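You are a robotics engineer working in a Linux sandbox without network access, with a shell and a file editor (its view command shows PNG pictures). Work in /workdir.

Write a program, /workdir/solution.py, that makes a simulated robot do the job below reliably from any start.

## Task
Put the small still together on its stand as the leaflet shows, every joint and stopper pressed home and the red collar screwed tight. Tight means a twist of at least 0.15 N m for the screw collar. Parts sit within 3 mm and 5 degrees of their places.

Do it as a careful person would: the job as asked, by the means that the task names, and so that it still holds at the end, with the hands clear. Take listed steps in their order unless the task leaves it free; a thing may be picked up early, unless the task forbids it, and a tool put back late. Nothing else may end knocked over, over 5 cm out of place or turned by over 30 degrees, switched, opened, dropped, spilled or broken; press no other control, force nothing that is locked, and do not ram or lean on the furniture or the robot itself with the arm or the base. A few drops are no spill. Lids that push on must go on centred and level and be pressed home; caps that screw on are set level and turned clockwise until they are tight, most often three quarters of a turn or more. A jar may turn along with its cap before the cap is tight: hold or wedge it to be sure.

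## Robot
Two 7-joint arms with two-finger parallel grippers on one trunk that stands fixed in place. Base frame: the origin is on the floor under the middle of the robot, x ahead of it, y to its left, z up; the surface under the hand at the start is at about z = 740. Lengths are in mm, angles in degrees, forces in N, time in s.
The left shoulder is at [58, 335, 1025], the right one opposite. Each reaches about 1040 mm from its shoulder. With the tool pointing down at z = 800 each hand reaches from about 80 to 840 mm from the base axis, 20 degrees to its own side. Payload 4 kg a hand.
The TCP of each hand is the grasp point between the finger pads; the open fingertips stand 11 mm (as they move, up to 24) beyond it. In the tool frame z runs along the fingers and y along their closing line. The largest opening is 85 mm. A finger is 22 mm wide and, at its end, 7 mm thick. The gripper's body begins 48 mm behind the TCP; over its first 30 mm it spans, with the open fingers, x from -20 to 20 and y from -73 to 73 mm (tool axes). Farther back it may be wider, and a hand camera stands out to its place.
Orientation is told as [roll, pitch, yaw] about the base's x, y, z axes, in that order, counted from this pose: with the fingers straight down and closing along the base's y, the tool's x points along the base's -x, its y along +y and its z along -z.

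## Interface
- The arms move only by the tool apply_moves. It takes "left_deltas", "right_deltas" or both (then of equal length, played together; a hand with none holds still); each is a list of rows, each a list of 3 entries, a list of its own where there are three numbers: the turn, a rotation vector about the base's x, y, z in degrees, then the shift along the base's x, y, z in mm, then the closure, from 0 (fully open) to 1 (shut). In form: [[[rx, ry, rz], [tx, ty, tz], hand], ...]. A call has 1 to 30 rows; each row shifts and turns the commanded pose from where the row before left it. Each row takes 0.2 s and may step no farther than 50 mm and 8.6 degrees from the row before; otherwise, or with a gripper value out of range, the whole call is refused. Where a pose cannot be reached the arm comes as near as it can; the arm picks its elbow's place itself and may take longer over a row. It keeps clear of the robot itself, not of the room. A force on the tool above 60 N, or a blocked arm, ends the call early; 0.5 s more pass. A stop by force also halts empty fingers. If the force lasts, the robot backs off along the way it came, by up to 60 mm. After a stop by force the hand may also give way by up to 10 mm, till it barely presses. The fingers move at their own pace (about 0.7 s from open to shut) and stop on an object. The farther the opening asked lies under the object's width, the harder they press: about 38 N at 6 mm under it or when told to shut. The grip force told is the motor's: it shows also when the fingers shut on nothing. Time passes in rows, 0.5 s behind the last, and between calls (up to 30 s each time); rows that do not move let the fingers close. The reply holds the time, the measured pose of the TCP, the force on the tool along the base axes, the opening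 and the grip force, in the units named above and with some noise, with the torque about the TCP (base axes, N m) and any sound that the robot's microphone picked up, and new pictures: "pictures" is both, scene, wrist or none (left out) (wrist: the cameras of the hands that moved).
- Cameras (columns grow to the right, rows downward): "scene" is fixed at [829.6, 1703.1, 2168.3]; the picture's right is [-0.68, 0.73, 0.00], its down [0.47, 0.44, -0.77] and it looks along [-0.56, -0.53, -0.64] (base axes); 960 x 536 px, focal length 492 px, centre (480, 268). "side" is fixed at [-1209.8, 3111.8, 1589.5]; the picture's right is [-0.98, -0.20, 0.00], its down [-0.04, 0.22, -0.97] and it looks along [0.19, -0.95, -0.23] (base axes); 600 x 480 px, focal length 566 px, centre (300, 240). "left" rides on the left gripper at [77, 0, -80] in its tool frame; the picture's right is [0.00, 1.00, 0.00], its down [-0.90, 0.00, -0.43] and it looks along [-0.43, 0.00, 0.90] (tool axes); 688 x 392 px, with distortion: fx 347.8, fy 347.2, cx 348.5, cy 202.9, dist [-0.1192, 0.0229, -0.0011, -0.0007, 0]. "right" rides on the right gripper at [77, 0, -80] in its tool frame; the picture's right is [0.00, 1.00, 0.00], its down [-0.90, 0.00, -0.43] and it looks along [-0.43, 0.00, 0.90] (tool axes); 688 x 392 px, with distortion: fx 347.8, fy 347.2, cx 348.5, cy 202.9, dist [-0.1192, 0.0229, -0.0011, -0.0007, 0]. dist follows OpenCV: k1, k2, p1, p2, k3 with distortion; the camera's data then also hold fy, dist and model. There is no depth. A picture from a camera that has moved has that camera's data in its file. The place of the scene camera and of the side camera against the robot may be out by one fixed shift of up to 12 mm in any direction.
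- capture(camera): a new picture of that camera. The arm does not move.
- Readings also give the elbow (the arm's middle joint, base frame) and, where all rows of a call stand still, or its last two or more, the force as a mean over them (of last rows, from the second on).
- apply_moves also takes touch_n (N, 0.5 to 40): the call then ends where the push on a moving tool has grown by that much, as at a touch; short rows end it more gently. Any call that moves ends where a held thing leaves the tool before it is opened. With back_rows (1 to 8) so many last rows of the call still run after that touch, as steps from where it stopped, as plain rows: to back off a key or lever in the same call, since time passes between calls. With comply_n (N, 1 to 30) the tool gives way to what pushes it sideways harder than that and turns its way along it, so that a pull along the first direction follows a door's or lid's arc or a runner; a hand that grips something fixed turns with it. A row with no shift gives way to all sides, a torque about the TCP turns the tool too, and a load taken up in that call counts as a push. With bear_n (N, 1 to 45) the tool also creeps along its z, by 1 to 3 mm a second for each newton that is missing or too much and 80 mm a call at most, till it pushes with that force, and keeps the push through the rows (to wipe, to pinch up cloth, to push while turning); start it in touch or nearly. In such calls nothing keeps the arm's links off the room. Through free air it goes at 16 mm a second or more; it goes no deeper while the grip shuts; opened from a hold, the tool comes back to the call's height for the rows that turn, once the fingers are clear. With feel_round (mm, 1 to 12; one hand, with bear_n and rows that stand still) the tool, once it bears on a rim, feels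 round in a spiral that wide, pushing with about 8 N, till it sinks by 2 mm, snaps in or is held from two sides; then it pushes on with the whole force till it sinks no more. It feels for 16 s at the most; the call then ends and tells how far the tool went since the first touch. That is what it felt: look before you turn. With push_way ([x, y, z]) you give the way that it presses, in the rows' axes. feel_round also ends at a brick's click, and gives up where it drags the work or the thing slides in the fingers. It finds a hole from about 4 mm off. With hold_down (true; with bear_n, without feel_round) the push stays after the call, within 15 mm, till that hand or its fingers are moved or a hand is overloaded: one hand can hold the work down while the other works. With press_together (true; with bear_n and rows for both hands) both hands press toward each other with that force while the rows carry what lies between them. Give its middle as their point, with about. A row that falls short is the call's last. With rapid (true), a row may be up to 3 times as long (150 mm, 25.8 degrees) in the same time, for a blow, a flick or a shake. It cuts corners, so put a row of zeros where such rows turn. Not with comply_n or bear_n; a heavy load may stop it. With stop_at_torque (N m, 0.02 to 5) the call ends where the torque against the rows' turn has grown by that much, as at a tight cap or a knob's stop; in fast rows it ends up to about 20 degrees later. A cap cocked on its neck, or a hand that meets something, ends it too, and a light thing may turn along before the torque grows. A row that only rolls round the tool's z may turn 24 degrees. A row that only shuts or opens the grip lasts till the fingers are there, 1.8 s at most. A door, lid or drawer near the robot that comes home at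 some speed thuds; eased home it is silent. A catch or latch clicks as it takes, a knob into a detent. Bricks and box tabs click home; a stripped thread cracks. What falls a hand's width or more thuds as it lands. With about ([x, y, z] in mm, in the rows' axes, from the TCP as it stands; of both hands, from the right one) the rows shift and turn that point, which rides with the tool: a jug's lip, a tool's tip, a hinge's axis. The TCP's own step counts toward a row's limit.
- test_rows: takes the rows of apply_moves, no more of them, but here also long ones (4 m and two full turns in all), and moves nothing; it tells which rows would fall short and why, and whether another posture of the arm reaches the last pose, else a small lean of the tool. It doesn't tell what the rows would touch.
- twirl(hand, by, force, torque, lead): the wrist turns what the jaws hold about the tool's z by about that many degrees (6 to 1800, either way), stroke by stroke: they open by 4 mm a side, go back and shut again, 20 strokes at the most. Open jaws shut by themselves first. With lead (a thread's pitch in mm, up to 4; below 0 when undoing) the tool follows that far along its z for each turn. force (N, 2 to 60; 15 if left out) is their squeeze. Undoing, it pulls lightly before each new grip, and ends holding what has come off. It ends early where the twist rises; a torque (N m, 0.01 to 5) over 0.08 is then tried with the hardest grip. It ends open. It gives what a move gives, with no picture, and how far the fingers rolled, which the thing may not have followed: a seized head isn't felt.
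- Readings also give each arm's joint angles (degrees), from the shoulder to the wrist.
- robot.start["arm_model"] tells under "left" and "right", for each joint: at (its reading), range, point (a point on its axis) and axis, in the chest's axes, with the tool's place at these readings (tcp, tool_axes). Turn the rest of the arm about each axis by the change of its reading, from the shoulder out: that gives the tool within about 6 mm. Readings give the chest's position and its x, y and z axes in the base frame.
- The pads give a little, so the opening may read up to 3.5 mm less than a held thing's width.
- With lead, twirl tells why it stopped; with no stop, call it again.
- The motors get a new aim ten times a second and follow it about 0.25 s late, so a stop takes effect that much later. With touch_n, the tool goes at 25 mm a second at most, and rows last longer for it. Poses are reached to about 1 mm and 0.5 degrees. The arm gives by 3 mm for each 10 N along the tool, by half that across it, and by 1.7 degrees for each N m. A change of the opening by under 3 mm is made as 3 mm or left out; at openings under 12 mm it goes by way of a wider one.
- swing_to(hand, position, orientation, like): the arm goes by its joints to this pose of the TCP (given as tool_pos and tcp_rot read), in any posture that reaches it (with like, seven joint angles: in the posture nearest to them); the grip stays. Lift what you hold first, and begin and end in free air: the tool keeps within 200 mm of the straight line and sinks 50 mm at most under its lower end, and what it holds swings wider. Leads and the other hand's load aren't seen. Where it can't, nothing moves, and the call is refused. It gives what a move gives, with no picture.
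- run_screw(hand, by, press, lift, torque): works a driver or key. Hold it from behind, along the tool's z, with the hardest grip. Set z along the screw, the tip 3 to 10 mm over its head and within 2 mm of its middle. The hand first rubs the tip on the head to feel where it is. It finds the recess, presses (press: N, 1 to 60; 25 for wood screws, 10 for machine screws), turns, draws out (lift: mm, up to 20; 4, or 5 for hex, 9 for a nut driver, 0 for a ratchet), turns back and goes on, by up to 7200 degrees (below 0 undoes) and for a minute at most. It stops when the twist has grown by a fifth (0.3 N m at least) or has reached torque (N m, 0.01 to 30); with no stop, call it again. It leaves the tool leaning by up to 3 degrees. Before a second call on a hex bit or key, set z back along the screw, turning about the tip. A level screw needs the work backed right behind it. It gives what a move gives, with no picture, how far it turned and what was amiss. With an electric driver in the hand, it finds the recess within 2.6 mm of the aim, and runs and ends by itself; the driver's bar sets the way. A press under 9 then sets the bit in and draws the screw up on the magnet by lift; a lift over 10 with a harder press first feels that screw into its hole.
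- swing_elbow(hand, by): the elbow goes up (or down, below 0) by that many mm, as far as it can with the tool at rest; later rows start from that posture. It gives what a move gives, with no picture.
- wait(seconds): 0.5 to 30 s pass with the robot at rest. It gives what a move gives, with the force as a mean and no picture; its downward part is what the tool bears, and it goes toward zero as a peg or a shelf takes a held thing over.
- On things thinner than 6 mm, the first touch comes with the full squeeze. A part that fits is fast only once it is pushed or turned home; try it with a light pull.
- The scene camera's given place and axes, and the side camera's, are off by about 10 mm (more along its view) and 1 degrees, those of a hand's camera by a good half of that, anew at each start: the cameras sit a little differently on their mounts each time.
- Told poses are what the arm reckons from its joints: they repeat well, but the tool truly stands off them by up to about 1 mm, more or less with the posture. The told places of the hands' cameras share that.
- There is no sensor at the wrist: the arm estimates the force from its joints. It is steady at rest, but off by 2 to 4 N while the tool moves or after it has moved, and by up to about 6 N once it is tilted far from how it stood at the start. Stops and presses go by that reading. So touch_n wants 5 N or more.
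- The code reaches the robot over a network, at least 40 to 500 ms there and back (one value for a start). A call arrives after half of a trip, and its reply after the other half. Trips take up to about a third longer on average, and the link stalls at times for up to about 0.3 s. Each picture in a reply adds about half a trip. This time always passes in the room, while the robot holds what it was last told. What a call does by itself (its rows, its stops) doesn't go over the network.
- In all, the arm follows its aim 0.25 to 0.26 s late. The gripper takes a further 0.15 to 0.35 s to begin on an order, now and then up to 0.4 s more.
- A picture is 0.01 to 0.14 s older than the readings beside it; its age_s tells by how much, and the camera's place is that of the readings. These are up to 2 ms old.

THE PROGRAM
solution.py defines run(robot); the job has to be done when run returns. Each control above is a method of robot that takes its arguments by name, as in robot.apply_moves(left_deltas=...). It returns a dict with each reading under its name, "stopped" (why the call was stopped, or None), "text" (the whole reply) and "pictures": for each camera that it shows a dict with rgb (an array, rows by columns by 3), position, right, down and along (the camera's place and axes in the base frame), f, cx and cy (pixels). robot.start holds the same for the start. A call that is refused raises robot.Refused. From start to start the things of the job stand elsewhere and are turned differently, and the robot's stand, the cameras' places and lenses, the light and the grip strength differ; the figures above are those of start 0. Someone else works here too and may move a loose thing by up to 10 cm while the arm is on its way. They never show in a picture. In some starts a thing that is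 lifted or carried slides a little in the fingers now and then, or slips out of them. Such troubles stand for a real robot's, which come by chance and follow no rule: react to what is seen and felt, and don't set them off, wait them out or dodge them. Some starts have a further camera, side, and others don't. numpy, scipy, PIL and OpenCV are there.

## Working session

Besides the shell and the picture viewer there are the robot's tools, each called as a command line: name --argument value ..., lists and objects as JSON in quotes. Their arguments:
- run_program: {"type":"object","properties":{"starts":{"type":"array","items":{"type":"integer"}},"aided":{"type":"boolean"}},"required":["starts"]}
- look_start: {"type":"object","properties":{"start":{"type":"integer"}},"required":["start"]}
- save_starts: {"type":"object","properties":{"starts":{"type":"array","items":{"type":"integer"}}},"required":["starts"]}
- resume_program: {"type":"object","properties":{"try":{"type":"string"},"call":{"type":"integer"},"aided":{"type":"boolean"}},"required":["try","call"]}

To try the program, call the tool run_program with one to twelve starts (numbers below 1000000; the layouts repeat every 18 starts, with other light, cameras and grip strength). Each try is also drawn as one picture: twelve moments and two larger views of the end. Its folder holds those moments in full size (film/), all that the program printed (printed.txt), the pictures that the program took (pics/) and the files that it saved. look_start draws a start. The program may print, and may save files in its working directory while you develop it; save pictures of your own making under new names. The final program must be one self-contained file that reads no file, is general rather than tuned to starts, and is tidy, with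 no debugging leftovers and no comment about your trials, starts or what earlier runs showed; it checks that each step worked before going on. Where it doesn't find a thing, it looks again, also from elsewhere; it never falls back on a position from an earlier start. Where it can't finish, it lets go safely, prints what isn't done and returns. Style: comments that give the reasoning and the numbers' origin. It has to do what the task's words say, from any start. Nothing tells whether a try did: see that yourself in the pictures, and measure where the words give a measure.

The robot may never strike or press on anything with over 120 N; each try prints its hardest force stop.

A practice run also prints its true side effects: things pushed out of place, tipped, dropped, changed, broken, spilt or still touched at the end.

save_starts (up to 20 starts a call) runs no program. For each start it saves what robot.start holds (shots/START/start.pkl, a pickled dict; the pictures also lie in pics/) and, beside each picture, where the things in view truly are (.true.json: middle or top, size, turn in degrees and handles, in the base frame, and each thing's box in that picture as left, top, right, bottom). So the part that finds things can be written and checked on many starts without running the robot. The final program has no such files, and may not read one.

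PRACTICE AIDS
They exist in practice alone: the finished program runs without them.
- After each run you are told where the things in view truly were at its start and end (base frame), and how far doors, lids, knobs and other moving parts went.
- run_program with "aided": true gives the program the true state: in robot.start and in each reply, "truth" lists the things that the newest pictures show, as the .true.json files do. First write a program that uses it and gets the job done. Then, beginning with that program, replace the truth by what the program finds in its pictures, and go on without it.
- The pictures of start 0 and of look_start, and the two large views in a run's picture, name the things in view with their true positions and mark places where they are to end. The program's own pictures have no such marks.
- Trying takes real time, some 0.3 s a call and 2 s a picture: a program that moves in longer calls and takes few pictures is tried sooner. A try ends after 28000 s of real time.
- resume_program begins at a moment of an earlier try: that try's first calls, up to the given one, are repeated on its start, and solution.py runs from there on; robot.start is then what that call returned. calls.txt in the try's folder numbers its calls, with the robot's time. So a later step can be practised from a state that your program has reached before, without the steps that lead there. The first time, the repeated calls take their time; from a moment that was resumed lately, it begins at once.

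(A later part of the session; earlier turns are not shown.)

```bash
cd /workdir; cat src/e_vision.py
```

```text
# ---------------------------------------------------------------- seeing

class View:
    """One picture of a hand's camera. eye is the object that knows how that camera truly sits."""

    def __init__(self, picture, eye, gap):
        self.rgb, self.eye, self.gap = np.ascontiguousarray(picture["rgb"]), eye, gap
        self.lens = [picture["f"], picture["fy"], picture["cx"], picture["cy"], *picture["dist"]]
        self.told = pose(frame(picture["along"], picture["right"]), picture["position"]) @ inverse(CAMERA)
        self.grey, self.other_arm = eye.grey, Solids()

    @property
    def tool(self):
        return shifted(self.told, self.eye.shift)

    @property
    def camera(self):
        return self.tool @ self.eye.mount

    def project(self, points):
        """Pixels of points, whether they lie in the picture, and the size of a pixel there."""
        fx, fy, cx, cy, k1, k2, p1, p2, _ = self.lens
        C = self.camera
        x, y, depth = np.moveaxis((points - C[:3, 3]) @ C[:3, :3], -1, 0)
        x, y = x / np.maximum(depth, 1), y / np.maximum(depth, 1)
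        r2 = x * x + y * y
        bulge = 1 + k1 * r2 + k2 * r2 * r2
        u = cx + fx * (x * bulge + 2 * p1 * x * y + p2 * (r2 + 2 * x * x))
        v = cy + fy * (y * bulge + 2 * p2 * x * y + p1 * (r2 + 2 * y * y))
        rows, columns = self.rgb.shape[:2]
        inside = (depth > 30) & (r2 < 2.2) & (u > 3) & (v > 3) & (u < columns - 4) & (v < rows - 4)
        return np.stack([u, v], -1), inside, depth / fx

    def sample(self, pixels):
        flat = np.clip(pixels, -9, 2000).reshape(-1, pixels.shape[-2], 2).astype(np.float32)
        parts = [cv2.remap(self.rgb, flat[i:i + 30000], None, cv2.INTER_LINEAR, borderMode=cv2.BORDER_REPLICATE)
                 for i in range(0, len(flat), 30000)]
        return np.concatenate(parts).reshape(pixels.shape[:-1] + (3,)).astype(np.float32)

    def cover(self, solids):
        """The mask of the pixels that these solids cover."""
        fx, fy, cx, cy, *dist = self.lens
        rows, columns = self.rgb.shape[:2]
        pixels = np.dstack(np.meshgrid(np.arange(1.5, columns, 4), np.arange(1.5, rows, 4)))
        rays = cv2.undistortPoints(pixels.reshape(-1, 1, 2), np.array([[fx, 0, cx], [0, fy, cy], [0, 0, 1]]), np.array(dist))
        ends = carry(self.camera, 2000 * np.pad(rays[:, 0], ((0, 0), (0, 1)), constant_values=1))
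        hit = solids.cross(self.camera[:3, 3], ends, grow=1.5).reshape(pixels.shape[:2])
        return cv2.resize(hit.astype(np.float32), (columns, rows)) > 0.2

    def classify(self, bench, covered):
        """Gives each pixel one bit for each colour that it may have, judged against the grey of the bench
        where these solids don't cover it."""
        self.blind = self.cover(hand_solids(self.gap).at(self.tool))
        on_bench = self.cover(bench) & ~self.blind
        light = np.log(cv2.GaussianBlur(self.rgb, (0, 0), 0.8).astype(np.float32) + 10)
        seen = light[::4, ::4][(on_bench & ~self.cover(covered))[::4, ::4]]
        if len(seen) > 500:
            # The table is the most common colour there and is darker than the things that cover it.
            self.eye.grey = np.median(seen[seen.sum(1) <= np.percentile(seen.sum(1), 70)], 0)
        self.grey = self.eye.grey
        light -= self.grey.astype(np.float32)
        bright = light.mean(-1)
        hue = light - bright[..., None]
        strength = np.linalg.norm(hue, axis=-1)
        # Sheen and shadows change the table's brightness slowly, so that is followed from place to place.
        small, plain, around = bright[::4, ::4], ((strength < 0.15) & on_bench)[::4, ::4], 0.0
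        for _ in range(6):
            weight = (plain & (np.abs(small - around) < 0.15)).astype(np.float32)
            around = cv2.GaussianBlur(weight * small, (0, 0), 5) / (cv2.GaussianBlur(weight, (0, 0), 5) + 0.02)
        bright -= cv2.resize(around, bright.shape[::-1])
        # Where one channel is over-exposed, a colour comes out paler and less true.
        pale = (self.rgb.max(-1) > 240) & (self.rgb.min(-1) < 225)
        least = np.maximum(np.where(pale, 0.92, 0.97) * strength, np.where(pale, 0.16, 0.23))
        tests = [hue @ unit(v).astype(np.float32) > np.maximum(least, 0.65 * (name == "copper")) for name, v in HUES.items()]
        tests += [(bright > 0.17) & (strength < 0.25), (bright < -0.25) & (strength < 0.3)]
        self.classes = sum(test.astype(np.uint16) << bit for bit, test in enumerate(tests))
        self.unknown = np.where(on_bench, 0, 0xFFFF).astype(np.uint16)


class Eye:
    """How a hand's camera truly sits on the tool, and how far that arm stands off its told places."""

    def __init__(self):
        self.mount, self.shift, self.grey = CAMERA.copy(), np.zeros(3), np.log([110.0, 115.0, 125.0])


MIX = np.array(list(MIXES.values()), np.float32)


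def find_edges(shape, T, view, reach, screens=None):
    """Looks for the edges of a shape at each of the poses T within reach pixels of where they should be.
    Gives for each edge point its place, its way out, how far out the edge was found, that finding's
    weight, and whether the point can be seen at all."""
    eye = view.camera[:3, 3]
    points, ways, shows, colours, groups = shape.outline(carry(inverse(T), [eye])[:, 0])
    points, ways = points @ np.swapaxes(T[:, :3, :3], 1, 2) + T[:, None, :3, 3], ways @ np.swapaxes(T[:, :3, :3], 1, 2)
    pixels, inside, size = view.project(points)
    shows &= inside
    if screens is not None:
        shows[shows] = ~screens.cross(points[shows], eye, grow=1.0)
    offset, weight = np.zeros((2,) + shows.shape)
    if shows.any():
        step = view.project(points[shows] + size[shows, None] * ways[shows])[0] - pixels[shows]
        line = view.sample(pixels[shows][:, None] + np.arange(-reach - 2, reach + 3)[:, None] * step[:, None])
        # Dividing by the line's own mean takes out the exposure and the colour cast.
        colours = np.broadcast_to(colours, shows.shape)[shows]
        frosted, behind = (colours == COLOURS.index("white")) & bool(shape.rods), np.log(line[:, -2:].mean(1) + 10) - view.grey
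        # The racks' wood is as bright as frosted glass but lacks blue.
        wood = frosted & (behind[:, 0] - behind[:, 2] > 0.4) & (behind[:, 0] > 0.3)
        line = np.einsum("nsc,nc->ns", line, np.where(wood[:, None], 1.2 * Z, MIX[colours]) / (line.mean(1) + 15))
        fall = line[:, :-2] - line[:, 2:]
        # Before the white stand or leaflet, frosted glass may as well be the darker side of its edge.
        either = frosted & ~wood & (behind.mean(1) > 0.5)
        fall[either] = np.abs(fall[either])
        peak = (fall[:, 1:-1] >= fall[:, :-2]) & (fall[:, 1:-1] >= fall[:, 2:])
        nearness = np.exp(-0.5 * (np.arange(-reach, reach + 1) / (0.5 + 0.6 * reach)) ** 2)
        best = np.argmax(peak * np.minimum(fall[:, 1:-1], 0.6 + 0.1 * fall[:, 1:-1]) * nearness, 1)
        rows = np.arange(len(best))
        a, b, c = (fall[rows, best + k] for k in range(3))
        offset[shows] = (best - reach + np.clip((c - a) / np.maximum(2 * (2 * b - a - c), 1e-3), -0.5, 0.5)) * size[shows]
        weight[shows] = peak[rows, best] * np.clip((b - 0.08) / 0.2, 0, 1)
    return Edges(points, ways, offset, weight, shows, size, groups)


@dataclass
class Edges:
    points: np.ndarray
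    ways: np.ndarray
    offset: np.ndarray
    weight: np.ndarray
    shows: np.ndarray
    size: np.ndarray
    groups: np.ndarray

    def agreement(self, within):
        """The weights, lowered where an edge lies more than so many pixels off."""
        return self.weight / (1 + (self.offset / (within * self.size)) ** 2) ** 2

    def slopes(self, about):
        """How each offset changes with a turn (in radians) about that point and with a shift."""
        return np.concatenate([np.cross(self.points - about[..., None, :], self.ways), self.ways], -1)


def nudged(T, step, about):
    R = turn(np.degrees(step[..., :3]))
    return pose(R, step[..., 3:] + about - np.einsum("...ij,...j->...i", R, about)) @ T


def twist(T, T0, point):
    """The turn (in radians) from T0 to T and the shift of a point that rides with them."""
    R = T[..., :3, :3] @ np.swapaxes(T0[..., :3, :3], -1, -2)
    return np.concatenate([np.radians(turn_of(R)), (carry(T, [point]) - carry(T0, [point]))[..., 0, :]], -1)


def doubt(tilt, yaw, across, up):
    """The information matrix of a pose that is unsure by so many degrees and mm."""
    return np.diag(1 / np.array([*np.radians([tilt, tilt, yaw]), across, across, up]) ** 2)


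def fit(shape, T, views, sure, screens=None, reaches=(6, 4, 3, 2, 2)):
    """Moves each of the poses T till the shape's edges lie on those of the pictures; sure is the
    information on the poses given. Returns the poses, and for each and each group of edges the count
    of points that agree and of those that could be seen."""
    T0, T = T, T.copy()
    hands = [Solids.union([hand_solids(v.gap).at(v.tool), v.other_arm, screens or Solids()]) for v in views]
    for i, reach in enumerate((*reaches, 1)):
        middle = carry(T, [shape.middle])[:, 0]
        A = np.broadcast_to(sure, (len(T), 6, 6)).copy()
        b = -np.einsum("nij,nj->ni", A, twist(T, T0, shape.middle))
        agree, seen = np.zeros((2, len(T), shape.groups))
        for view, hand in zip(views, hands):
            near = view.project(carry(T, shape.solids.T[:, :3, 3]))[1].any(1)
            if near.any():
                e = find_edges(shape, T[near], view, reach, hand)
                J, w = e.slopes(middle[near]), e.agreement(0.5 + 0.5 * reach) / e.size ** 2
                A[near] += np.swapaxes(J * w[..., None], 1, 2) @ J
                b[near] += np.einsum("npi,np->ni", J, w * e.offset)
                member = np.eye(shape.groups)[e.groups]
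                agree[near] += e.agreement(2.0) @ member
                seen[near] += e.shows @ member
        if i == len(reaches):
            return T, agree, seen
        # The small damping keeps ways that no edge tells about, such as a round part's roll, from drifting.
        T = nudged(T, np.linalg.solve(A + doubt(10, 10, 5, 5), b[..., None])[..., 0], middle)


def best_fit(shape, T, views, sure, screens, tries=np.eye(4)[None]):
    """The best of the fits that start from T, moved by each of the tries, and its share of edges found."""
    found, agree, seen = fit(shape, T @ tries, views, sure, screens, (7, 5, 4, 3, 2, 2))
    score = agree.sum(1) / (seen.sum(1) + 6)
    # Of two fits that are about as good, the one nearer to T is taken.
    best = np.argmax(score - np.abs(carry(found, shape.marks) - carry(T, shape.marks)).max((1, 2)) / 200)
    return found[best], score[best]


class Volume:
    """How well the pictures agree, cell by cell above the table, that a colour is there."""
    CELL = 4.0

    def __init__(self, views, low, high):
        self.views, self.low, self.layers = views, np.array(low, float), {}
        self.grid = np.stack(np.meshgrid(*(np.arange(a, b, self.CELL) for a, b in zip(low, high)), indexing="ij"), -1)

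    def layer(self, colour, height):
        """The score of each cell in the layer with that number, from 0 to 1."""
        if colour.startswith("not "):
            return 1 - self.layer(colour[4:], height)
        if height not in self.layers:
            points = np.dstack([self.grid, np.full(self.grid.shape[:2], height * self.CELL)])
            self.layers[height] = bits = []
            for view in self.views:
                pixels, inside, _ = view.project(points)
                u, v = np.round(pixels[inside]).astype(int).T
                bits.append((inside, view.classes[v, u] & ~view.unknown[v, u], ~view.unknown[v, u]))
        if (colour, height) not in self.layers:
            yes, known = np.zeros((2,) + self.grid.shape[:2], np.float32)
            for inside, classes, told in self.layers[height]:
                yes[inside] += classes >> COLOURS.index(colour) & 1
                known[inside] += told >> COLOURS.index(colour) & 1
            self.layers[colour, height] = cv2.GaussianBlur((yes + 0.1) / (known + 0.3), (3, 3), 0.6)
        return self.layers[colour, height]

    def guesses(self, shape, rest, yaws, taken, count=8):
        """The most likely places of a shape that rests in this way and doesn't run through what is taken,
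        each with the share of probes met."""
        if np.abs(carry(rest, shape.marks)[:, :2]).max() < 1:
            yaws = np.array([0, 45.0])  # an upright round part is the same all round
        local, turned = np.array([p for p, _ in shape.probes], float), spin(yaws) @ rest
        heights = np.round(carry(rest, local)[:, 2] / self.CELL).astype(int)
        layers = [self.layer(colour, h) for (_, colour), h in zip(shape.probes, heights)]
        wanted = np.array([colour in COLOURS for _, colour in shape.probes])
        scores, poses = [], []
        # Three probes take turns to lead, since the place of one may be hidden.
        for lead in np.flatnonzero(wanted)[np.unique(np.linspace(0, wanted.sum() - 8, 3).astype(int) // 4 * 4)]:
            cells, first = np.argwhere(layers[lead] > 0.45), carry(turned, local[[lead]]) * (1, 1, 0)
            cells = cells[taken.distance(np.c_[self.low + cells * self.CELL, np.full(len(cells), heights[lead] * self.CELL)], 2) > 0]
            met = np.zeros((2, len(cells), len(yaws)), np.float32)
            for k, offset in enumerate(np.round((carry(turned, local) - first)[..., :2] / self.CELL).swapaxes(0, 1)):
                i, j = np.moveaxis(np.clip(cells[:, None] + offset.astype(int), 0, np.array(layers[k].shape) - 1), -1, 0)
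                met[int(wanted[k])] += layers[k][i, j] / np.sum(wanted == wanted[k])
            cell, yaw = np.unravel_index(np.argsort(-met[0] * met[1], axis=None)[:1500], met[0].shape)
            scores.append(met.prod(0)[cell, yaw])
            poses.append(shifted(turned[yaw], np.pad(self.low + cells[cell] * self.CELL, ((0, 0), (0, 1))) - first[yaw, 0]))
        T = np.concatenate(poses)
        marks, found = carry(T, shape.marks), []
        score = np.concatenate(scores) * (taken.distance(carry(T, shape.core), 1).min(1) > -4)
        while len(found) < count and score.max(initial=0) > 0.2:
            k = np.argmax(score)
            found.append((score[k], T[k]))
            score = score * (np.linalg.norm(marks - marks[k], axis=-1).max(-1) > 9)
        return found


def calibrate(views, things, reaches=(8, 6, 4, 3, 2, 2, 2)):
    """Fits both cameras' mounts, both arms' shifts and the poses of these things (pairs of shape and
    pose) to all views at once. The hand's own fingers tell where its camera sits, the things seen from
    several places how it is turned. Returns the poses."""
    eyes = list({id(v.eye): v.eye for v in views}.values())
    poses = [T for _, T in things]
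    count = 9 * len(eyes) + 6 * len(things)
    for reach in reaches:
        A, b = np.zeros((count, count)), np.zeros(count)
        for view in views:
            k, R, place = 9 * eyes.index(view.eye), view.tool[:3, :3], view.camera[:3, 3]
            hand = hand_solids(view.gap).at(view.tool)
            for i, (shape, T) in enumerate([(finger_shape(view.gap), view.tool), *zip((s for s, _ in things), poses)]):
                e = find_edges(shape, T[None], view, reach, hand if i else None)
                J = np.zeros((e.offset.shape[1], count))
                J[:, k:k + 6] = -(e.slopes(place[None])[0].reshape(-1, 2, 3) @ R).reshape(-1, 6)
                if i:
                    J[:, k + 6:k + 9] = -e.ways[0]
                    J[:, 9 * len(eyes) + 6 * i - 6:][:, :6] = e.slopes(T[None, :3, 3])[0]
                w = (e.agreement(0.5 + 0.5 * reach) / e.size ** 2)[0]
                A, b = A + (J.T * w) @ J, b + (J.T * w) @ e.offset[0]
        for n, eye in enumerate(eyes):
            # The task gives about 6 mm and 0.6 degrees for a mount and 1 mm for an arm.
            k = 9 * n
            A[k:k + 9, k:k + 9] += block_diag(doubt(0.6, 0.6, 6, 6), np.eye(3) * 2)
            b[k:k + 9] -= np.concatenate([doubt(0.6, 0.6, 6, 6) @ twist(eye.mount, CAMERA, (0, 0, 0)), 2 * eye.shift])
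        for n, T in enumerate(poses):
            k = 9 * len(eyes) + 6 * n
            # The first thing stands on the table, whose height fixes how far the cameras sit behind the fingers.
            sure = doubt(0.02, 5, 10, 10 if n else 0.05)
            A[k:k + 6, k:k + 6] += sure
            b[k:k + 6] -= sure @ np.append(np.cross(Z, T[:3, 2]), (T[2, 3] - TABLE) * Z)
        step = np.linalg.solve(A, b)
        for n, eye in enumerate(eyes):
            eye.mount = nudged(eye.mount, step[9 * n:9 * n + 6], eye.mount[:3, 3])
            eye.shift = eye.shift + step[9 * n + 6:9 * n + 9]
        poses = [nudged(T, s, T[:3, 3]) for T, s in zip(poses, step[9 * len(eyes):].reshape(-1, 6))]
    return poses


def rough_mount(views):
    """A first guess at a camera's place from its views of the fingers: the shift, out of all within 28 mm,
    that puts most of their edges on edges of the pictures. Gives the share of those edges."""
    eye = views[0].eye
    for span, step, reach in ((28, 4.0, 7), (4, 1.0, 3)):
        shifts = np.array(list(itertools.product(np.arange(-span, span + step, step), repeat=3)))
        edges = [find_edges(finger_shape(view.gap), view.tool @ pose(p=-shifts), view, reach) for view in views]
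        share = np.concatenate([e.agreement(1.5 * reach) for e in edges], 1).mean(1)
        eye.mount = shifted(eye.mount, shifts[np.argmax(share)])
    return share.max()


def resting(name, tilt, roll, floor):
    """The pose in which a part, rolled about its z and then tilted, touches a level floor."""
    R = turn([0, tilt, 0]) @ turn([0, 0, roll])
    return pose(R, (0, 0, floor - (PARTS[name].hull @ R.T)[:, 2].min()))


def usual_rests(name, table):
    """The ways in which a part stands or lies by itself, on the table or in its rack."""
    rests = [resting(name, *way, table) for way in [(0, 0), *RESTS.get(name, [] if name in SQUAT else [(90, 0)])]]
    return rests + ([pose(p=(0, 0, table + IN_RACK[name]))] if name in IN_RACK else [])


def raised_rests(name, table):
    """The same on top of a rack or the stand."""
    return usual_rests(name, table + (RACK_TOP + STAND_TOP) / 2)


def odd_rests(name, table):
    """All other ways, in steps that the edge fit can bridge: leaning, or up on something."""
    rolls = np.arange(0, 360, 30.0) if name in BRANCHED else [0.0]
    return [resting(name, tilt, roll, table + up)
            for tilt in np.arange(0, 181, 15.0) for roll in (rolls if 0 < tilt < 180 else [0.0]) for up in (0, 8, 16, 24)]


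def colour_match(shape, T, views):
    """For each pose, the share of its probes that show their colour in the views."""
    points = carry(T, [p for p, colour in shape.probes if colour in COLOURS])
    bits = np.array([COLOURS.index(colour) for _, colour in shape.probes if colour in COLOURS])
    yes, known = np.zeros((2, len(T)))
    for view in views:
        pixels, inside, _ = view.project(points)
        u, v = np.moveaxis(np.round(pixels * inside[..., None]).astype(int), -1, 0)
        inside &= ~view.blind[v, u]
        yes += (inside * (view.classes[v, u] >> bits & 1)).sum(1)
        known += inside.sum(1)
    return yes / (known + 1)


def search(shape, volume, rests, sure, screens=None, taken=Solids(), yaws=np.arange(0, 360, 5.0), most=24):
    """Poses of a shape in the volume's views, the best first, each with a score from 0 to 1."""
    guesses = sorted((g for rest in rests for g in volume.guesses(shape, rest, yaws, taken)), key=lambda g: -g[0])
    if not guesses:
        return []
    T0 = np.array([T for _, T in guesses[:most]])
    T, agree, seen = fit(shape, T0, volume.views, sure, screens)
    # A fit that had to leave its rest by far has taken another thing for this one.
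    strain = np.einsum("ni,ij,nj->n", *(lambda t: (t, sure, t))(twist(T, T0, shape.middle)))
    score = np.exp(np.log((agree + 1) / (seen + 6)).mean(1)) * np.sqrt(colour_match(shape, T, volume.views)) / (1 + strain / 60)
    return [(score[i], T[i]) for i in np.argsort(-score)]


def both_ways(score, T, views):
    """Of the receiver only the socket has clear edges, and that is the same from both ends. Gives the find and
    its mirror image, weighted by how much the body's rings of graduation make the pictures ripple there."""
    if T[2, 2] > 0.8:
        return [(score, T)]
    socket_, ripple = PARTS["receiver"].rods[1], np.full(2, 1e-3)
    ways = T @ pose(turn([NONE, 180 * X]), [NONE, socket_.a + socket_.b])
    for view in views:
        pixels, inside, _ = view.project(carry(ways, np.outer(np.arange(0, 40, 1.0), Z)))
        # One strong edge of some other thing mustn't count for more than a ring.
        ripple += inside.all() * np.minimum(np.abs(np.diff(np.log(view.sample(pixels)[..., 0] + 10), 2)), 0.1).sum(1)
    return list(zip(score * ripple / ripple.max(), ways))


def share_out(candidates):
    """Picks from these triples of score, name and pose one for each part, so that no two run through each
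    other and the sum of the scores is highest. The frosted joints of all glass parts look alike, so a
    part that explains more of them counts for more."""
    worth = np.array([score * (1 + 0.3 * PARTS[name].groups) for score, name, _ in candidates])
    clash = np.array([[name == other for _, other, _ in candidates] for _, name, _ in candidates])
    cores = [carry(T, PARTS[name].core) for _, name, T in candidates]
    for row, (_, name, T) in zip(clash, candidates):
        depth = PARTS[name].solids.at(T).distance(np.concatenate(cores), 1)
        row |= np.minimum.reduceat(depth, np.cumsum([0, *map(len, cores[:-1])])) < -2
    clash, order = clash | clash.T, list(np.argsort(-worth))

    def greedy(order):
        chosen, free = [], np.ones(len(worth), bool)
        for k in order:
            if free[k]:
                chosen, free = [*chosen, k], free & ~clash[k]
        return chosen
    best = greedy(order)
    # Each candidate in turn is given the first choice.
    for k in order:
        best = max(best, greedy([k, *best, *order]), key=lambda chosen: worth[chosen].sum())
    return [candidates[k] for k in best]
```

```bash
cd /workdir; cat src/d_things.py; cat tools/common.py
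```

```text
# ---------------------------------------------------------------- the things of the job
# Sizes are measured on the parts. A part's frame has its origin at the middle of its lower end and
# its z upward as it sits in the still; x points to its side branch, where it has one.

def cone(z=0.0, x=0.0):
    return rod(z, z + 21, 9.3, "white", x, foot=8.0)


def socket(top, x=0.0, length=22.0, r=12.3):
    return rod(top - length, top, r, "white", x, bore=r - 2.4)


TABLE = 740.0  # told by the task
SPAN = 120.0  # between the two pegs, and so between the bridge's legs
PARTS = {
    "heating block": Shape([rod(0, 40, 28.3, rim="white", bore=22)]),
    "cork mat": Shape([rod(0, 8, 28.8, "brown", bore=8.5)]),
    "flask": Shape([rod(0, 52, 20), rod(52, 61, 16), socket(82)]),
    "cooling block": Shape([rod(0, 38, 25.8, "blue", rim="white", bore=17.5)]),
    "column": Shape([cone(), rod(21, 28, 16.5), rod(28, 130, 11.5), socket(151)]),
    "receiver": Shape([rod(0, 44, 16), socket(68)]),
    "gauze": Shape([rod(0, 88, 6.8, "copper")]),
    "adaptor": Shape([cone(), rod(21, 40, 12), socket(61), tube((10, 0, 28), (44, 0, 28), 5),
                      rod(22, 39, 10, x=45), socket(56, x=45, length=17, r=10.2)]),
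    "sleeve": Shape([rod(0, 65, 21.9, "yellow", rim="white", bore=14.7)]),
    "condenser": Shape([cone(), rod(21, 88, 16), socket(109), *(tube((16, 0, z), (29.7, 0, z), 3.6, "green") for z in (32.4, 75))],
                       probes=[((0, 0, z), "blue") for z in range(35, 80, 6)]),
    "drying tube": Shape([rod(0, 16, 7.2, "white", foot=6.3), rod(16, 55, 11), rod(20, 50, 9.2, "brown"), rod(55, 69, 9)]),
    "bridge": Shape([cone(), rod(21, 40, 12), socket(60, length=20), tube((10, 0, 29), (110, 0, 49), 6),
                     cone(7, SPAN), rod(28, 67, 12, x=SPAN), rod(67, 80, 9, x=SPAN)]),
    "plug": Shape([rod(0.5, 10, 4.8, "green"), rod(10, 21.8, 8.8, "green")]),
    "bush": Shape([rod(0, 14, 6.3, "white", bore=3.3)]),
    "stopper": Shape([rod(0, 17, 6.9, "purple", foot=5.9), rod(17, 30.8, 11.5, "purple")]),
    "collar": Shape([rod(0, 21, 13, "red", rim="white", bore=4.2)]),
    "thermometer": Shape([rod(0, 46, 3), rod(46, 56, 7, "black"), rod(56, 103, 2.7, "white")]),
}
PARTS["flask"].band(39.5, 43.5, 20, "red")  # this tells it from the receiver
HOT_TIP = np.array([SPAN, 0, 7])  # the end of the bridge's cone for the column
SQUAT = ("heating block", "cork mat", "cooling block")  # too wide to lie on their sides
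BRANCHED = ("adaptor", "condenser", "bridge")  # all others are round about their z
# Tilt and roll of the rests that are not plain: on both ends, on a branch, on a thicker end.
RESTS = {"adaptor": [(29, 0), (90, 87), (90, -87)], "bridge": [(3, 0), (90, 90), (90, -90)], "column": [(92, 0)],
         "condenser": [(90, roll) for roll in (66, -66, 85, -85)], "stopper": [(72, 0)]}
IN_RACK = {"gauze": 4.0, "thermometer": 4.0, "bush": 26.0, "collar": 26.0}  # their lower ends above the table

# The stand and the racks have their origin on the table under their middle and their length along y.
STAND_TOP, RACK_TOP = 20.5, 26.0
STAND = Shape(boxes=[Solids.box((-50, -125, 0), (50, 125, STAND_TOP)), Solids.box((-12, -146, 0), (12, 146, 9)),
                     *(Solids.cylinder((0, y, 0), (0, y, 37), 8) for y in (SPAN / 2, -SPAN / 2))])
STAND.circle(np.array([0, SPAN / 2, STAND_TOP]), Z, -36, "white", FACE)
STAND.slab(49.75, 124.5, STAND_TOP, "white", "white")
STAND.probes += [((x * s, y * t, STAND_TOP), "not white") for x, y in ((68, 90), (36, 142)) for s in (1, -1) for t in (1, -1)]


def rack(half_x, half_y):
    shape = Shape(boxes=[Solids.box((-half_x, -half_y, 0), (half_x, half_y, RACK_TOP))])
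    shape.slab(half_x + 0.1, half_y + 0.1, RACK_TOP, "white", "brown")
    shape.probes += [((0, s * (half_y + 15), RACK_TOP), "not brown") for s in (1, -1)]
    shape.probes += [((s * (half_x + 15), y, RACK_TOP), "not brown") for s in (1, -1) for y in (-80, 80)]
    return shape


LONG_RACK, WIDE_RACK = rack(28, 140), rack(58, 125)

# The leaflet's origin is the middle of its lower edge; it leans away from the robot.
LEAN = turn([0, 28.8, 0])
LEAFLET = Shape(boxes=[Solids.box((0, -210, 0), (8, 210, 298)).at(pose(LEAN)), Solids.box((0, -210, -5), (195, 210, 2)),
                       Solids.box((60, -180, 0), (195, 180, 110))])
LEAFLET.line((0, -200, 0), (0, 200, 0), -LEAN[:, 0], -LEAN[:, 2], "white", 24)
for _y in (-210, 210):
    LEAFLET.line(LEAN @ (0, _y, 10), LEAN @ (0, _y, 150), -LEAN[:, 0], np.sign(_y) * Y, "white", 10)
LEAFLET.probes += [(LEAN @ (0, y, z), "white") for y in (-204, -100, 0, 100, 204) for z in (6, 60)]
LEAFLET.probes += [((-6, y, 0), "not white") for y in (-190, -100, 0, 100, 190)]
LEAFLET.probes += [((10, y, 20), "not white") for y in (-220, 220)]
FIXTURES = {"stand": STAND, "leaflet": LEAFLET, "wide rack": WIDE_RACK, "long rack": LONG_RACK}
SHAPES = {**FIXTURES, **PARTS}

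# The pieces by which a part may be held, as numbers of its rods; and for a grasp of a short part from
# end to end, the heights of its ends and the radius of the smaller one.
HANDLES = {"heating block": [0], "cork mat": [0], "flask": [0, 2], "cooling block": [0], "column": [0, 2, 3],
           "receiver": [0, 1], "gauze": [0], "adaptor": [0, 2, 5], "sleeve": [0], "condenser": [0, 1, 2],
           "drying tube": [1, 3], "bridge": [2, 3, 5], "plug": [1], "bush": [0], "stopper": [1], "collar": [0],
           "thermometer": [1, 2]}
ENDS = {"plug": (0.5, 21.8, 4.8), "stopper": (0, 30.8, 5.9), "bush": (0, 14, 6.3), "drying tube": (0, 69, 6.3),
        "adaptor": (0, 61, 8), "collar": (0, 21, 9), "cork mat": (0, 8, 28), "heating block": (0, 40, 28),
        "cooling block": (0, 38, 25)}


# How far under a part's width the fingers are sent. The foam has to stay round; the rubber gets 14 N, enough
# to keep it from tipping at a touch but too little to wring it askew; all other parts get the full squeeze.
SQUEEZE = {**dict.fromkeys(PARTS, 15.0), "sleeve": 4.5, "bush": 5.5}
PLAY = ("stand", "heating block", "cork mat", "cooling block", "gauze", "sleeve")  # not centred by a joint


@dataclass
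class Step:
    """The part goes straight down onto or into its base, till its origin is at seat in the base's frame."""
    name: str
    base: str
    seat: tuple
    depth: float  # how far the two overlap then
    press: float = 0.0  # the push that sends a joint or stopper home
    yaw: float = None  # the heading of a branched part's x
    short: float = 0.0  # how far above its seat the fingers have to let go of it


# The leaflet's order. A ground joint snaps home at about 16 N.
STEPS = [
    Step("heating block", "stand", (0, SPAN / 2, STAND_TOP + 1.5), 15),
    Step("cork mat", "stand", (0, -SPAN / 2, STAND_TOP + 1.5), 15),
    Step("flask", "heating block", (0, 0, 14), 26),
    Step("cooling block", "stand", (0, -SPAN / 2, STAND_TOP + 9.5), 7),
    Step("column", "flask", (0, 0, 61), 21, press=25),
    Step("receiver", "cooling block", (0, 0, 14), 24),
    Step("gauze", "column", (0, 0, 28.5), 122.5, short=46),
    Step("adaptor", "receiver", (0, 0, 47), 21, press=25, yaw=-90),
    Step("sleeve", "column", (0, 0, 28), 123),
    Step("condenser", "adaptor", (0, 0, 40), 21, press=25, yaw=0),
    Step("drying tube", "adaptor", (45, 0, 40), 16, press=25),
    Step("bridge", "condenser", (0, 0, 88.5), 21, press=25, yaw=90),
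    Step("plug", "drying tube", (0, 0, 59), 10, press=25),
    Step("bush", "bridge", (SPAN, 0, 75), 5),
    Step("stopper", "bridge", (0, 0, 43), 17, press=25),
    Step("collar", "bridge", (SPAN, 0, 70.3), 19, short=7.5),
    Step("thermometer", "collar", (0, 0, -27), 48),
]


# ---------------------------------------------------------------- the hand

OPEN = 85.0
CAMERA = pose(frame([-0.4305, 0, 0.9026], Y), [77, 0, -80])  # the told place of a hand's camera


def fingertip(gap):
    """How far the fingertips stand beyond the TCP: a 57.5 mm link carries them from 11 to 24 mm."""
    return np.sqrt(57.5 ** 2 - (gap / 2 - 5.5) ** 2) - 33.0


def hand_solids(gap):
    tip, solids = fingertip(gap), []
    for s in (1, -1):
        y = s * gap / 2
        solids += [Solids.box((-11, y, tip - 38), (11, y + s * 7.5, tip)),
                   Solids.box((-8, y, tip - 50), (8, y + s * 14, tip - 5)),
                   Solids.box((-20, y, tip - 62), (20, y + s * 18, tip - 37)),
                   Solids.box((-14, y, tip - 85), (14, y + s * 32, tip - 42)),
                   Solids.box((-20, s * 8, -80), (20, y + s * 14, tip - 58))]
    return Solids.union([*solids, Solids.cylinder((0, 0, -330), (0, 0, -70), 46)])


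def finger_shape(gap):
    """The dark outline of the pads and the light strips on their sides, as the hand's camera sees them."""
    tip, shape = fingertip(gap), Shape()
    for s in (1, -1):
        y = s * gap / 2
        shape.line((-7, y, tip), (7, y, tip), -s * Y, Z, "black", 5)
        shape.line((-11, y, tip - 28), (-11, y, tip - 5), -s * Y, -X, "black", 7)
        shape.line((11, y + s * 1.5, tip - 34), (11, y + s * 1.5, tip - 5), X, -s * Y, "white", 7)
        shape.line((11, y + s * 6.6, tip - 34), (11, y + s * 6.6, tip - 12), X, s * Y, "white", 6)
        shape.line((11, y + s * 3, tip - 37.5), (11, y + s * 6, tip - 37.5), X, -Z, "white", 3)
    return shape
import os
os.environ['OPENBLAS_NUM_THREADS']='1';os.environ['OMP_NUM_THREADS']='1'
import sys,pickle,glob,time
sys.path.insert(0,'/workdir/tools')
import build
globals().update({k:v for k,v in vars(build.load(os.environ.get('UPTO','z'))).items() if not k.startswith('__')})
from montage import montage
np.set_printoptions(precision=2,suppress=True,linewidth=190)
LOGS={int(f.split('start')[1].split('/')[0]):f for f in glob.glob('/workdir/runs/00[56]*/log.pkl')}
def overlay(view,items,scale=2,reach=2,box=None,gain=1.0):
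    im=np.clip(cv2.resize(view.rgb[...,::-1],None,fx=scale,fy=scale,interpolation=cv2.INTER_CUBIC)*gain,0,255).astype(np.uint8)
    for shape,T in items:
        e=find_edges(shape,T[None],view,reach)
        uv=view.project(e.points[0])[0];a=e.agreement(1.5)[0]
        for p,s,w in zip(uv,e.shows[0],a):
            if s: cv2.circle(im,tuple(np.round(((p+0.5)*scale-0.5)*16).astype(int)),16,(0,255,0) if w>0.5 else (0,0,255),-1,cv2.LINE_AA,4)
    if box is not None:
        c,half,size=box;uv,_,px=view.project(np.array(c,float));h=half/px*scale;uv=(uv+0.5)*scale-0.5;s=size/(2*h)
        im=cv2.warpAffine(im,np.array([[s,0,size/2-s*uv[0]],[0,s,size/2-s*uv[1]]]),(size,size),flags=cv2.INTER_LINEAR)
    return im
def bench(c=(570,0)): return Solids.box((c[0]-320,c[1]-603,700),(c[0]+440,c[1]+600,738))
TRUE={"heating block":"heating block","cork mat":"cork mat","flask":"boiling flask","cooling block":"cooling block","column":"fractionating column","receiver":"graduated receiver","gauze":"copper gauze roll","adaptor":"vent adaptor","sleeve":"lagging sleeve","condenser":"coil condenser","drying tube":"drying tube","bridge":"still bridge","plug":"vent plug","bush":"sealing bush","stopper":"joint stopper","collar":"screw collar","thermometer":"stem thermometer"}
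def truth_of(s):
    import json
    T={}
    for f in glob.glob(f'/workdir/shots/{s}/pics/*.true.json'):
        for t in json.load(open(f))['things']: T[t['name']]=t
    if s in LOGS: T.update(pickle.load(open(LOGS[s],'rb'))[1])
    return T
def load_run(s):
    log,TR=pickle.load(open(LOGS[s],'rb'));eyes={k:Eye() for k in SIDES};E,P=pickle.load(open('/workdir/tmp/fix.pkl','rb'))[s]
    for k,(m,sh) in zip(SIDES,E): eyes[k].mount,eyes[k].shift=m,sh+[0,0,0.7]
    V=[View(e['pic'],eyes[e['side']],e['gap']) for e in log]
    for v,e in zip(V,log): v.tag=e['tag']
    return V,truth_of(s)
def load_view(f,eyes={}):
    d=pickle.load(open(f,'rb'));v=View.__new__(View);e=eyes.setdefault((os.path.dirname(f),d['side']),Eye());e.mount,e.shift=d['mount'],d['shift']
    v.rgb,v.lens,v.told,v.gap,v.eye,v.grey,v.d=cv2.imdecode(d['jpg'],1),d['lens'],d['told'],d['gap'],e,d.get('grey',e.grey),d;v.other_arm=Solids();return v
def views_of(run,*calls):
    run=glob.glob('/workdir/runs/'+run+'*')[0] if not os.path.isdir('/workdir/runs/'+run) else '/workdir/runs/'+run
    fs=sorted(glob.glob(run+'/v*.pkl'));num=np.array([int(f[-8:-4]) for f in fs])
    out=[]
    for c in calls:
        c,n=c if isinstance(c,tuple) else (c,1)
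        out+=[load_view(f) for f in np.array(fs)[num<=c][-n:]]
    return out
def load_survey(run):
    "calibrated survey views of a run, the places found, and the truth"
    places,E,TR=pickle.load(open('/workdir/tmp/b_%s.pkl'%run,'rb'))
    V=[load_view(f,{}) for f in sorted(glob.glob('/workdir/runs/'+run+'/v*.pkl'))[8:8+len(E)]];eyes={k:Eye() for k in SIDES}
    for v,(m,s,g) in zip(V,E): v.eye=eyes[v.d['side']];v.eye.mount,v.eye.shift,v.eye.grey,v.grey=m,s,g,g
    b=Bench.__new__(Bench);b.places=dict(places);b.fitted=[];b.weak=[];b.inspect=lambda n:b.weak.append(n)
    return b,V,TR
SURVEYS=sorted(f[15:-4] for f in glob.glob('/workdir/tmp/b_0*.pkl'))
```

```bash
cd /workdir; cat src/c_shapes.py | sed -n 75,190p; cat src/g_plan.py
```

```text
@dataclass
class Rod:
    """A round piece of a part from a to b, in the part's frame; without a colour it is clear glass.
    rim is the colour in which its top face stands out, bore the radius of the hole in that face."""
    a: np.ndarray
    b: np.ndarray
    ra: float
    rb: float
    colour: str = None
    rim: str = None
    bore: float = 0.0


def rod(z0, z1, r, colour=None, x=0.0, foot=None, **top):
    """An upright rod; foot is its lower radius where it tapers."""
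    return Rod(np.array([x, 0.0, z0]), np.array([x, 0.0, z1]), foot or r, r, colour, **top)


def tube(a, b, r, colour=None):
    return Rod(np.array(a, float), np.array(b, float), r, r, colour)


class Shape:
    """What is known of a rigid thing: its solids, the edges that a camera can see on it, and probes
    (points that show a known colour, or lack it, from every side). Edges come in groups, one to a piece."""

    def __init__(self, rods=(), boxes=(), probes=()):
        self.rods, self.corners, self.flanks, self.probes, self.groups = rods, [], [], list(probes), 0
        each = [Solids.cylinder(r.a, r.b, max(r.ra, r.rb)) for r in rods]
        self.solids = Solids.union([*each, *boxes])
        self.opaque = Solids.union([*(Solids.cylinder(r.a, r.b, min(r.ra, r.rb)) for r in rods if r.colour), *boxes])
        self.hull, beside = np.zeros((0, 3)), []
        for r, solid in zip(rods, each):
            axis, length = solid.T[0, :3, 2], 2 * solid.half[0, 2]
            around = level(np.arange(0, 360, 15)) @ solid.T[0, :3, :3].T
            self.hull = np.concatenate([self.hull, r.a + r.ra * around, r.b + r.rb * around])
            if r.colour:
                self.circle(r.a, -axis, r.ra, r.colour, OUTLINE)
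                self.circle(r.b, axis, r.rb, r.colour, BOTH if r.colour == "white" and r.bore else OUTLINE)
                count = max(2, min(10, round(length / 3)))
                for t, side in itertools.product((np.arange(count) + 0.75) / (count + 0.5), (1, -1)):
                    self.flanks.append([*(r.a + t * (r.b - r.a)), *axis, r.ra + t * (r.rb - r.ra),
                                        (r.rb - r.ra) / length, side, COLOURS.index(r.colour), self.groups])
                self.probes += [(r.a + t * (r.b - r.a) + (min(r.ra, r.rb) - 2) * v, r.colour)
                                for t in (0.96 if r.bore else 0.8, 0.3) for v in around[::6]]
                beside += [(p, r.colour) for p in (*(r.b + (r.rb + 8) * around[::6]), r.a - 9 * axis, r.b + 9 * axis)]
            elif r.rim:
                self.circle(r.b, axis, r.rb, r.rim, FACE)
                self.probes += [(r.b + (r.rb + r.bore) / 2 * v, r.rim) for v in around[::3]]
                beside += [(p, r.rim) for p in r.b + (r.rb + 8) * around[::6]]
            if r.bore:
                self.circle(r.b, axis, -r.bore, r.rim or r.colour, FACE)
            self.groups += bool(r.colour or r.rim)
        self.probes += [(p, "not " + colour) for p, colour in beside if self.opaque.distance(p) > 5]
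        self.marks = np.array([end for r in rods for end in (r.a, r.b)] or [(0, 100, 0), (0, -100, 0)])
        self.core = np.array([r.a + t * (r.b - r.a) for r in rods for t in (0.2, 0.5, 0.8)] or [NONE])
        self.middle = (self.hull.min(0) + self.hull.max(0)) / 2 if len(rods) else np.zeros(3)

    def corner(self, point, face, side, colour, kind):
        """A point on the edge between two faces with these normals."""
        self.corners.append([*point, *face, *side, kind, COLOURS.index(colour), self.groups])

    def circle(self, centre, face, radius, colour, kind):
        """A radius below zero makes it the edge of a hole."""
        count = 4 * max(2, min(8, round(abs(radius) / 2.2)))
        for v in level((np.arange(count) + 0.5) * 360 / count) @ frame(face, [0.8, 0.6, 0.01]).T:
            self.corner(centre + abs(radius) * v, face, np.sign(radius) * v, colour, kind)

    def line(self, a, b, face, side, colour, count):
        for point in np.linspace(a, b, count):
            self.corner(point, face, side, colour, FACE)
        self.groups += 1

    def band(self, low, high, radius, colour):
        """A ring painted round the z axis."""
        for v, (z, side) in itertools.product(level(np.arange(0, 360, 12.0)), ((low, -Z), (high, Z))):
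            self.corner(radius * v + z * Z, v, side, colour, FACE)
        self.groups += 1

    def slab(self, half_x, half_y, z, edge, colour):
        """The four edges of a level top face."""
        for sx, sy in ((1, 0), (-1, 0), (0, 1), (0, -1)):
            middle, run = np.array([sx * half_x, sy * half_y, z]), np.array([sy * (half_x - 6), sx * (half_y - 6), 0])
            self.line(middle - run, middle + run, Z, (sx, sy, 0), edge, round(np.linalg.norm(run) / 6))
        self.probes += [((sx * (half_x - 5), sy * (half_y - 5), z), colour)
                        for sx, sy in itertools.product((-1, 1), (-1, -0.5, 0, 0.5, 1))]

    def outline(self, eye):
        """For each eye (n x 3, in the shape's frame): the edge points, the way out of the shape across
        the line of sight at each, whether it shows, its colour and its group."""
        eye = eye[:, None]
        c = np.array(self.corners).reshape(-1, 12)
        point, face, side, kind = c[:, :3], c[:, 3:6], c[:, 6:9], c[:, 9]
        sight = unit(eye - point)
        on_face, on_side = np.sum(sight * face, -1), np.sum(sight * side, -1)
        shows = (kind != OUTLINE) & (on_face > 0.35) | (kind != FACE) & (on_face * on_side < 0)
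        way = unit(np.abs(on_face)[..., None] * side - (np.sign(on_face) * on_side)[..., None] * face)

        f = np.array(self.flanks).reshape(-1, 11)
        centre, axis, radius, slope, hand = f[:, :3], f[:, 3:6], f[:, 6:7], f[:, 7:8], f[:, 8:9]
        height = np.sum((eye - centre) * axis, -1, keepdims=True)
        toward = eye - centre - height * axis
        cos = (radius + slope * height) / (np.linalg.norm(toward, axis=-1, keepdims=True) + 1e-9)
        out = cos * unit(toward) + hand * np.sqrt(np.maximum(1 - cos ** 2, 0)) * np.cross(axis, unit(toward))

        points = np.concatenate([np.broadcast_to(point, way.shape), centre + radius * out], 1)
        ways = np.concatenate([way, unit(out - slope * axis)], 1)
        shows = np.concatenate([shows, np.abs(cos[..., 0]) < 0.9], 1)
        # An outline with more of the same thing right behind it has no contrast.
        behind = np.concatenate([np.where(kind == OUTLINE, 40.0, 0.0), np.full(len(f), 40.0)])[:, None]
        shows &= ~self.opaque.cross(points + 0.3 * ways - behind * unit(eye - points), eye, grow=-0.3)
        return points, ways, shows, *np.concatenate([c[:, 10:], f[:, 9:]]).astype(int).T


# ---------------------------------------------------------------- choosing grasps
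# Costs have no unit: 1 is about as bad as a tool that leans by 60 degrees, or 8 mm less room than one would like.

BACK = 50.0  # how far a hand starts behind its grasp, and lifts a part before it carries it
HOVER = 14.0  # a part is lined up this far above the mouth that it goes into


@dataclass
class Grasps:
    """Tool poses in a part's frame, with the width held, the opening on the way there and a cost."""
    T: np.ndarray
    width: np.ndarray
    opening: np.ndarray
    cost: np.ndarray

    def __getitem__(self, which):
        return Grasps(self.T[which], self.width[which], self.opening[which], self.cost[which])

    def by_size(self):
        for width, opening in set(zip(self.width, self.opening)):
            yield width, opening, np.flatnonzero((self.width == width) & (self.opening == opening))


@dataclass
class Move:
    """A way to take a part from where it is to the pose goal."""
    arm: Arm
    grasp: Grasps
    goal: np.ndarray
    cost: float


def distinct(T):
    """The different ones among the poses, and which of these each pose is."""
    keys = np.round(T[..., :3, :].reshape(-1, 12) + 0.003, 2) @ np.sqrt(np.arange(2.5, 14))
    _, first, which = np.unique(keys, return_index=True, return_inverse=True)
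    return T.reshape(-1, 4, 4)[first], which.reshape(T.shape[:-2])


def across(length, width):
    """Grasps that close along y on a handle that runs up the z axis, and their costs. Each slants against
    the handle, which at some place crosses the pads' middle line at some depth behind their tips, or runs
    along the pads. Then it may be off their middle, so that they get at a part that lies against a rack."""
    tip = fingertip(width)
    slant, place, depth, flip, aside = (a.ravel() for a in np.meshgrid(
        np.radians(np.arange(0, 181, 15)), np.arange(length + 6, -7, -max(3.0, length / 9)), (1, 4, 6, 8, 12, 17), (1, -1), (0, 4, -4, 7.5, -7.5)))
    z, aside = -np.stack([np.sin(slant), 0 * slant, np.cos(slant)], -1), aside * (np.sin(slant) < 0.1)
    G = distinct(pose(frame(z, np.cross(np.outer(flip, Y), z)), np.outer(place, Z) + np.outer(aside, X) - (tip - depth)[:, None] * z))[0]
    x, _, behind = np.moveaxis(carry(inverse(G), np.outer(np.arange(0.25, length, 0.5), Z)) - tip * Z, -1, 0)
    touch = (np.abs(x) < 10.5) & (behind < -0.5) & (behind > -36)
    line = 0.5 * touch.sum(1)
    # A long line of touch in the pads' outer half holds best; from a very short one a part may spring out.
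    off = np.hypot(*(np.sum(touch * v, 1) / (2 * line + 1e-9) for v in (x, behind + 11)))
    holds = line > min(3.9, 0.42 * length)
    return G[holds], (np.maximum(0, 16 - line) / 8 + np.maximum(0, 7 - line) / 2 + off / 15)[holds]


def grasps(name, T):
    """All grasps of a part at T that come from above and close within 30 degrees of level."""
    shape, handles, found = PARTS[name], [], []
    for r in (shape.rods[k] for k in HANDLES[name]):
        up = T[2, :3] if angle_between(T[2, :3], r.b - r.a) % 172 > 8 else X
        handles.append((pose(frame(r.b - r.a, up), r.a) @ spin(np.arange(0, 360, 15.0)), np.linalg.norm(r.b - r.a),
                        r.ra + r.rb, 1.5 * (r.ra != r.rb or r.b[0] == 45)))
    if name in ENDS:
        low, high, radius = ENDS[name]
        up = unit(T[2, :3] * (1, 1, 0) + 1e-6 * X)
        handles.append((pose(frame(up, np.cross(Z, up)), (low + high) / 2 * Z - radius * up) @ spin(np.array([0, 180.0])),
                        2 * radius, high - low, 1.0))
    for frames, length, width, dislike in handles:
        G, cost = across(length, width)
        G = frames[:, None] @ G
        lever = np.linalg.norm(carry(G, [(0, 0, fingertip(width) - 11)])[..., 0, :] - shape.middle, axis=-1)
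        roll, down = np.abs(T[2] @ G)[..., 1], -(T[2] @ G)[..., 2]
        able, cost = (roll < 0.53) & (down > -0.1), cost + dislike + lever / 80 + 2 * roll
        # The fingers come 6 mm off either side, or where there is no room for that, 3 mm.
        found += [(G[able], np.full(able.sum(), width), np.full(able.sum(), width + spare), cost[able] + extra)
                  for spare, extra in ((12, 0.0), (6, 1.5))]
    return Grasps(*(np.concatenate(column) for column in zip(*found)))


def tilt_cost(tool_z):
    return (np.degrees(np.arccos(np.clip(-tool_z, -1, 1))) / 60) ** 2


def pick_way(T):
    """The tool's poses on the way to the grasp T and up from it."""
    return np.array([*(T @ pose(p=-back * Z) for back in (BACK, 30, 15, 6, 0)), *(shifted(T, up * Z) for up in (10, 25, BACK))])


def place_way(T, rise):
    """The tool's poses on the way down to T from that much higher, and back out from there."""
    return np.array([*(shifted(T, up * Z) for up in np.linspace(rise, 0, 6)), *(T @ pose(p=-back * Z) for back in (6, 15, 25))])


class Planner:
    """Finds out how a part can be moved among the other things."""

    def __init__(self, name, arms, bench, things, shunned):
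        self.name, self.arms, self.bench, self.things, self.shunned = name, arms, bench, things, shunned

    def costs(self, grasps, places):
        """For each arm, grasp and pose of the part, what it costs to have the hand there."""
        costs = np.full((len(self.arms), len(grasps.T), len(places)), np.inf)
        for width, opening, some in grasps.by_size():
            T, which = distinct(places @ grasps.T[some, None])
            balls, cost = hand_balls(width, opening), np.full((len(self.arms), len(T)), np.inf)
            able = np.flatnonzero(room_for(balls, T, self.bench, 5) > 1.0)
            room = room_for(balls, T[able], self.things, 12)
            able, room = able[room > 0.8], room[room > 0.8]
            # An arm that reaches over to the other side crowds the other arm.
            cost[:, able] = [arm.strain(T[able]) + np.maximum(0, -arm.sign * T[able, 1, 3]) / 250 for arm in self.arms]
            cost[:, able] += (12 - room) / 8 + tilt_cost(T[able, 2, 2])
            # A hand that lies nearly flat on the table leaves its body too little room.
            cost += 8 * ((T[:, 2, 2] > -0.45) & (T[:, 2, 3] < TABLE + 45))
            for bad in self.shunned:
                cost += 3 * (np.abs((T - bad) * (60, 60, 60, 1)).max((1, 2)) < 20)
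            costs[:, some] = cost[:, which]
        return costs

    def batches(self, T, goals):
        """The grasps that the hand can make on the part itself, the most promising first, each batch
        with the least that a move by one of them can cost."""
        every = grasps(self.name, T)
        ups = np.unique(np.round(goals[:, 2, :3], 2), axis=0)
        least = every.cost + tilt_cost(every.T[:, :3, 2] @ T[2, :3]) + tilt_cost(every.T[:, :3, 2] @ ups.T).min(1)
        for batch in np.split(np.argsort(least), 300 * 2 ** np.arange(8)):
            some = every[batch]
            able = np.zeros(len(batch), bool)
            for width, opening, i in some.by_size():
                i = i[room_for(hand_balls(width), T @ some.T[i], self.bench, 5) > 1.0]
                able[i] = room_for(hand_balls(width + 1.5, opening), some.T[i], PARTS[self.name].solids, 5) > 0
                # An open finger that is still close to a branch or a nipple may catch on it as it leaves.
                spare = min(5, (opening - width) / 2)
                some.cost[i] += spare - room_for(hand_balls(opening), some.T[i], PARTS[self.name].solids, spare)
            if able.any():
                yield some[able], least[batch[0]]

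    def guess(self, starts, goals, worst=9.0):
        """For each of several starts that differ by place and heading alone, about what a move from there costs."""
        best = np.full(len(starts), np.inf)
        for some, least in self.batches(starts[0], goals):
            if least + 1 > min(worst, np.median(best), best.min() + 2):
                break
            costs = some.cost + self.costs(some, goals).min(2)
            few = np.argsort(costs.min(0))[:200]
            best = np.minimum(best, (costs[:, few, None] + self.costs(some[few], starts)).min((0, 1)))
        return best

    def move(self, T, goals, rise, dislike=0.0, worst=16.0):
        """The cheapest Move from T to one of the goals, coming down from rise above it, or None.
        With no rise, the part is only held."""
        best = Move(None, None, None, worst)
        # The less a part is turned, the shorter is its way through the air.
        dislike = dislike + np.linalg.norm(turn_of(goals[:, :3, :3] @ T[:3, :3].T), axis=1) / 300
        for some, least in self.batches(T, goals):
            if least + 1 + np.min(dislike) > best.cost:
                break
            first = some.cost + self.costs(some, T[None])[..., 0]
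            able = (first < best.cost).any(0)
            costs = first[:, able, None] + self.costs(some[able], goals) + dislike
            for _ in range(40):
                if costs.min(initial=np.inf) > best.cost:
                    break
                best = min(best, self.try_cheapest(costs, some[able], T, goals, rise), key=lambda move: move.cost)
        return best if best.arm else None

    def by_way_of(self, T, places, dislike, goals, rise, worst):
        """The cheapest Move to one of these places from which another leads on to the goals, or None.
        Its cost is that of both."""
        onward, sure = self.guess(places, goals), np.zeros(len(places), bool)
        for _ in range(8):
            move = self.move(T, places, HOVER, dislike + onward, worst)
            if not move:
                return None
            k = np.argmin(np.abs(places - move.goal).sum((1, 2)))
            if sure[k]:
                return move
            then = self.move(move.goal, goals, rise)
            sure[k], extra = True, then.cost - onward[k] if then else np.inf
            if extra < 1:
                return move
            # Places with the same heading are most likely as much worse than they seemed.
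            alike = np.abs(places - move.goal)[:, :3, :3].max((1, 2)) < 0.01
            onward += np.where(alike & ~sure, min(extra, 6), 0)
            onward[k] += extra
        return None

    def try_cheapest(self, costs, some, T, goals, rise):
        """Goes through the whole ways of the cheapest entry in costs, and takes it out."""
        a, g, k = np.unravel_index(np.argmin(costs), costs.shape)
        move, grasp = Move(self.arms[a], some[g], goals[k], costs[a, g, k]), some.T[g]
        world = Solids.union([self.bench, self.things])
        for at, way, empty, others in ((T, pick_way(T @ grasp)[:None if rise else 5], slice(5), T[None]),
                                       (goals[k], place_way(goals[k] @ grasp, rise), slice(6, None), goals)):
            clear = min(room_for(hand_balls(some.opening[g]), way[empty], Solids.union([world, PARTS[self.name].solids.at(at)])).min(),
                        room_for(hand_balls(some.width[g]), way, world).min()) > 0.5
            extra = max(0, move.arm.reach(way[None], world)[1][0] - move.arm.strain(at @ grasp)) if clear else np.inf
            move.cost += extra
            if extra > 0.5:
                # What is wrong with this pose is most likely wrong with those right beside it, too.
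                apart = np.abs((others @ some.T[:, None] - at @ grasp) * (60, 60, 60, 1)).max((-1, -2))
                costs[a] += np.where(apart < (12 if clear else 2), extra, 0)
        costs[a, g, k] = np.inf
        return move
```

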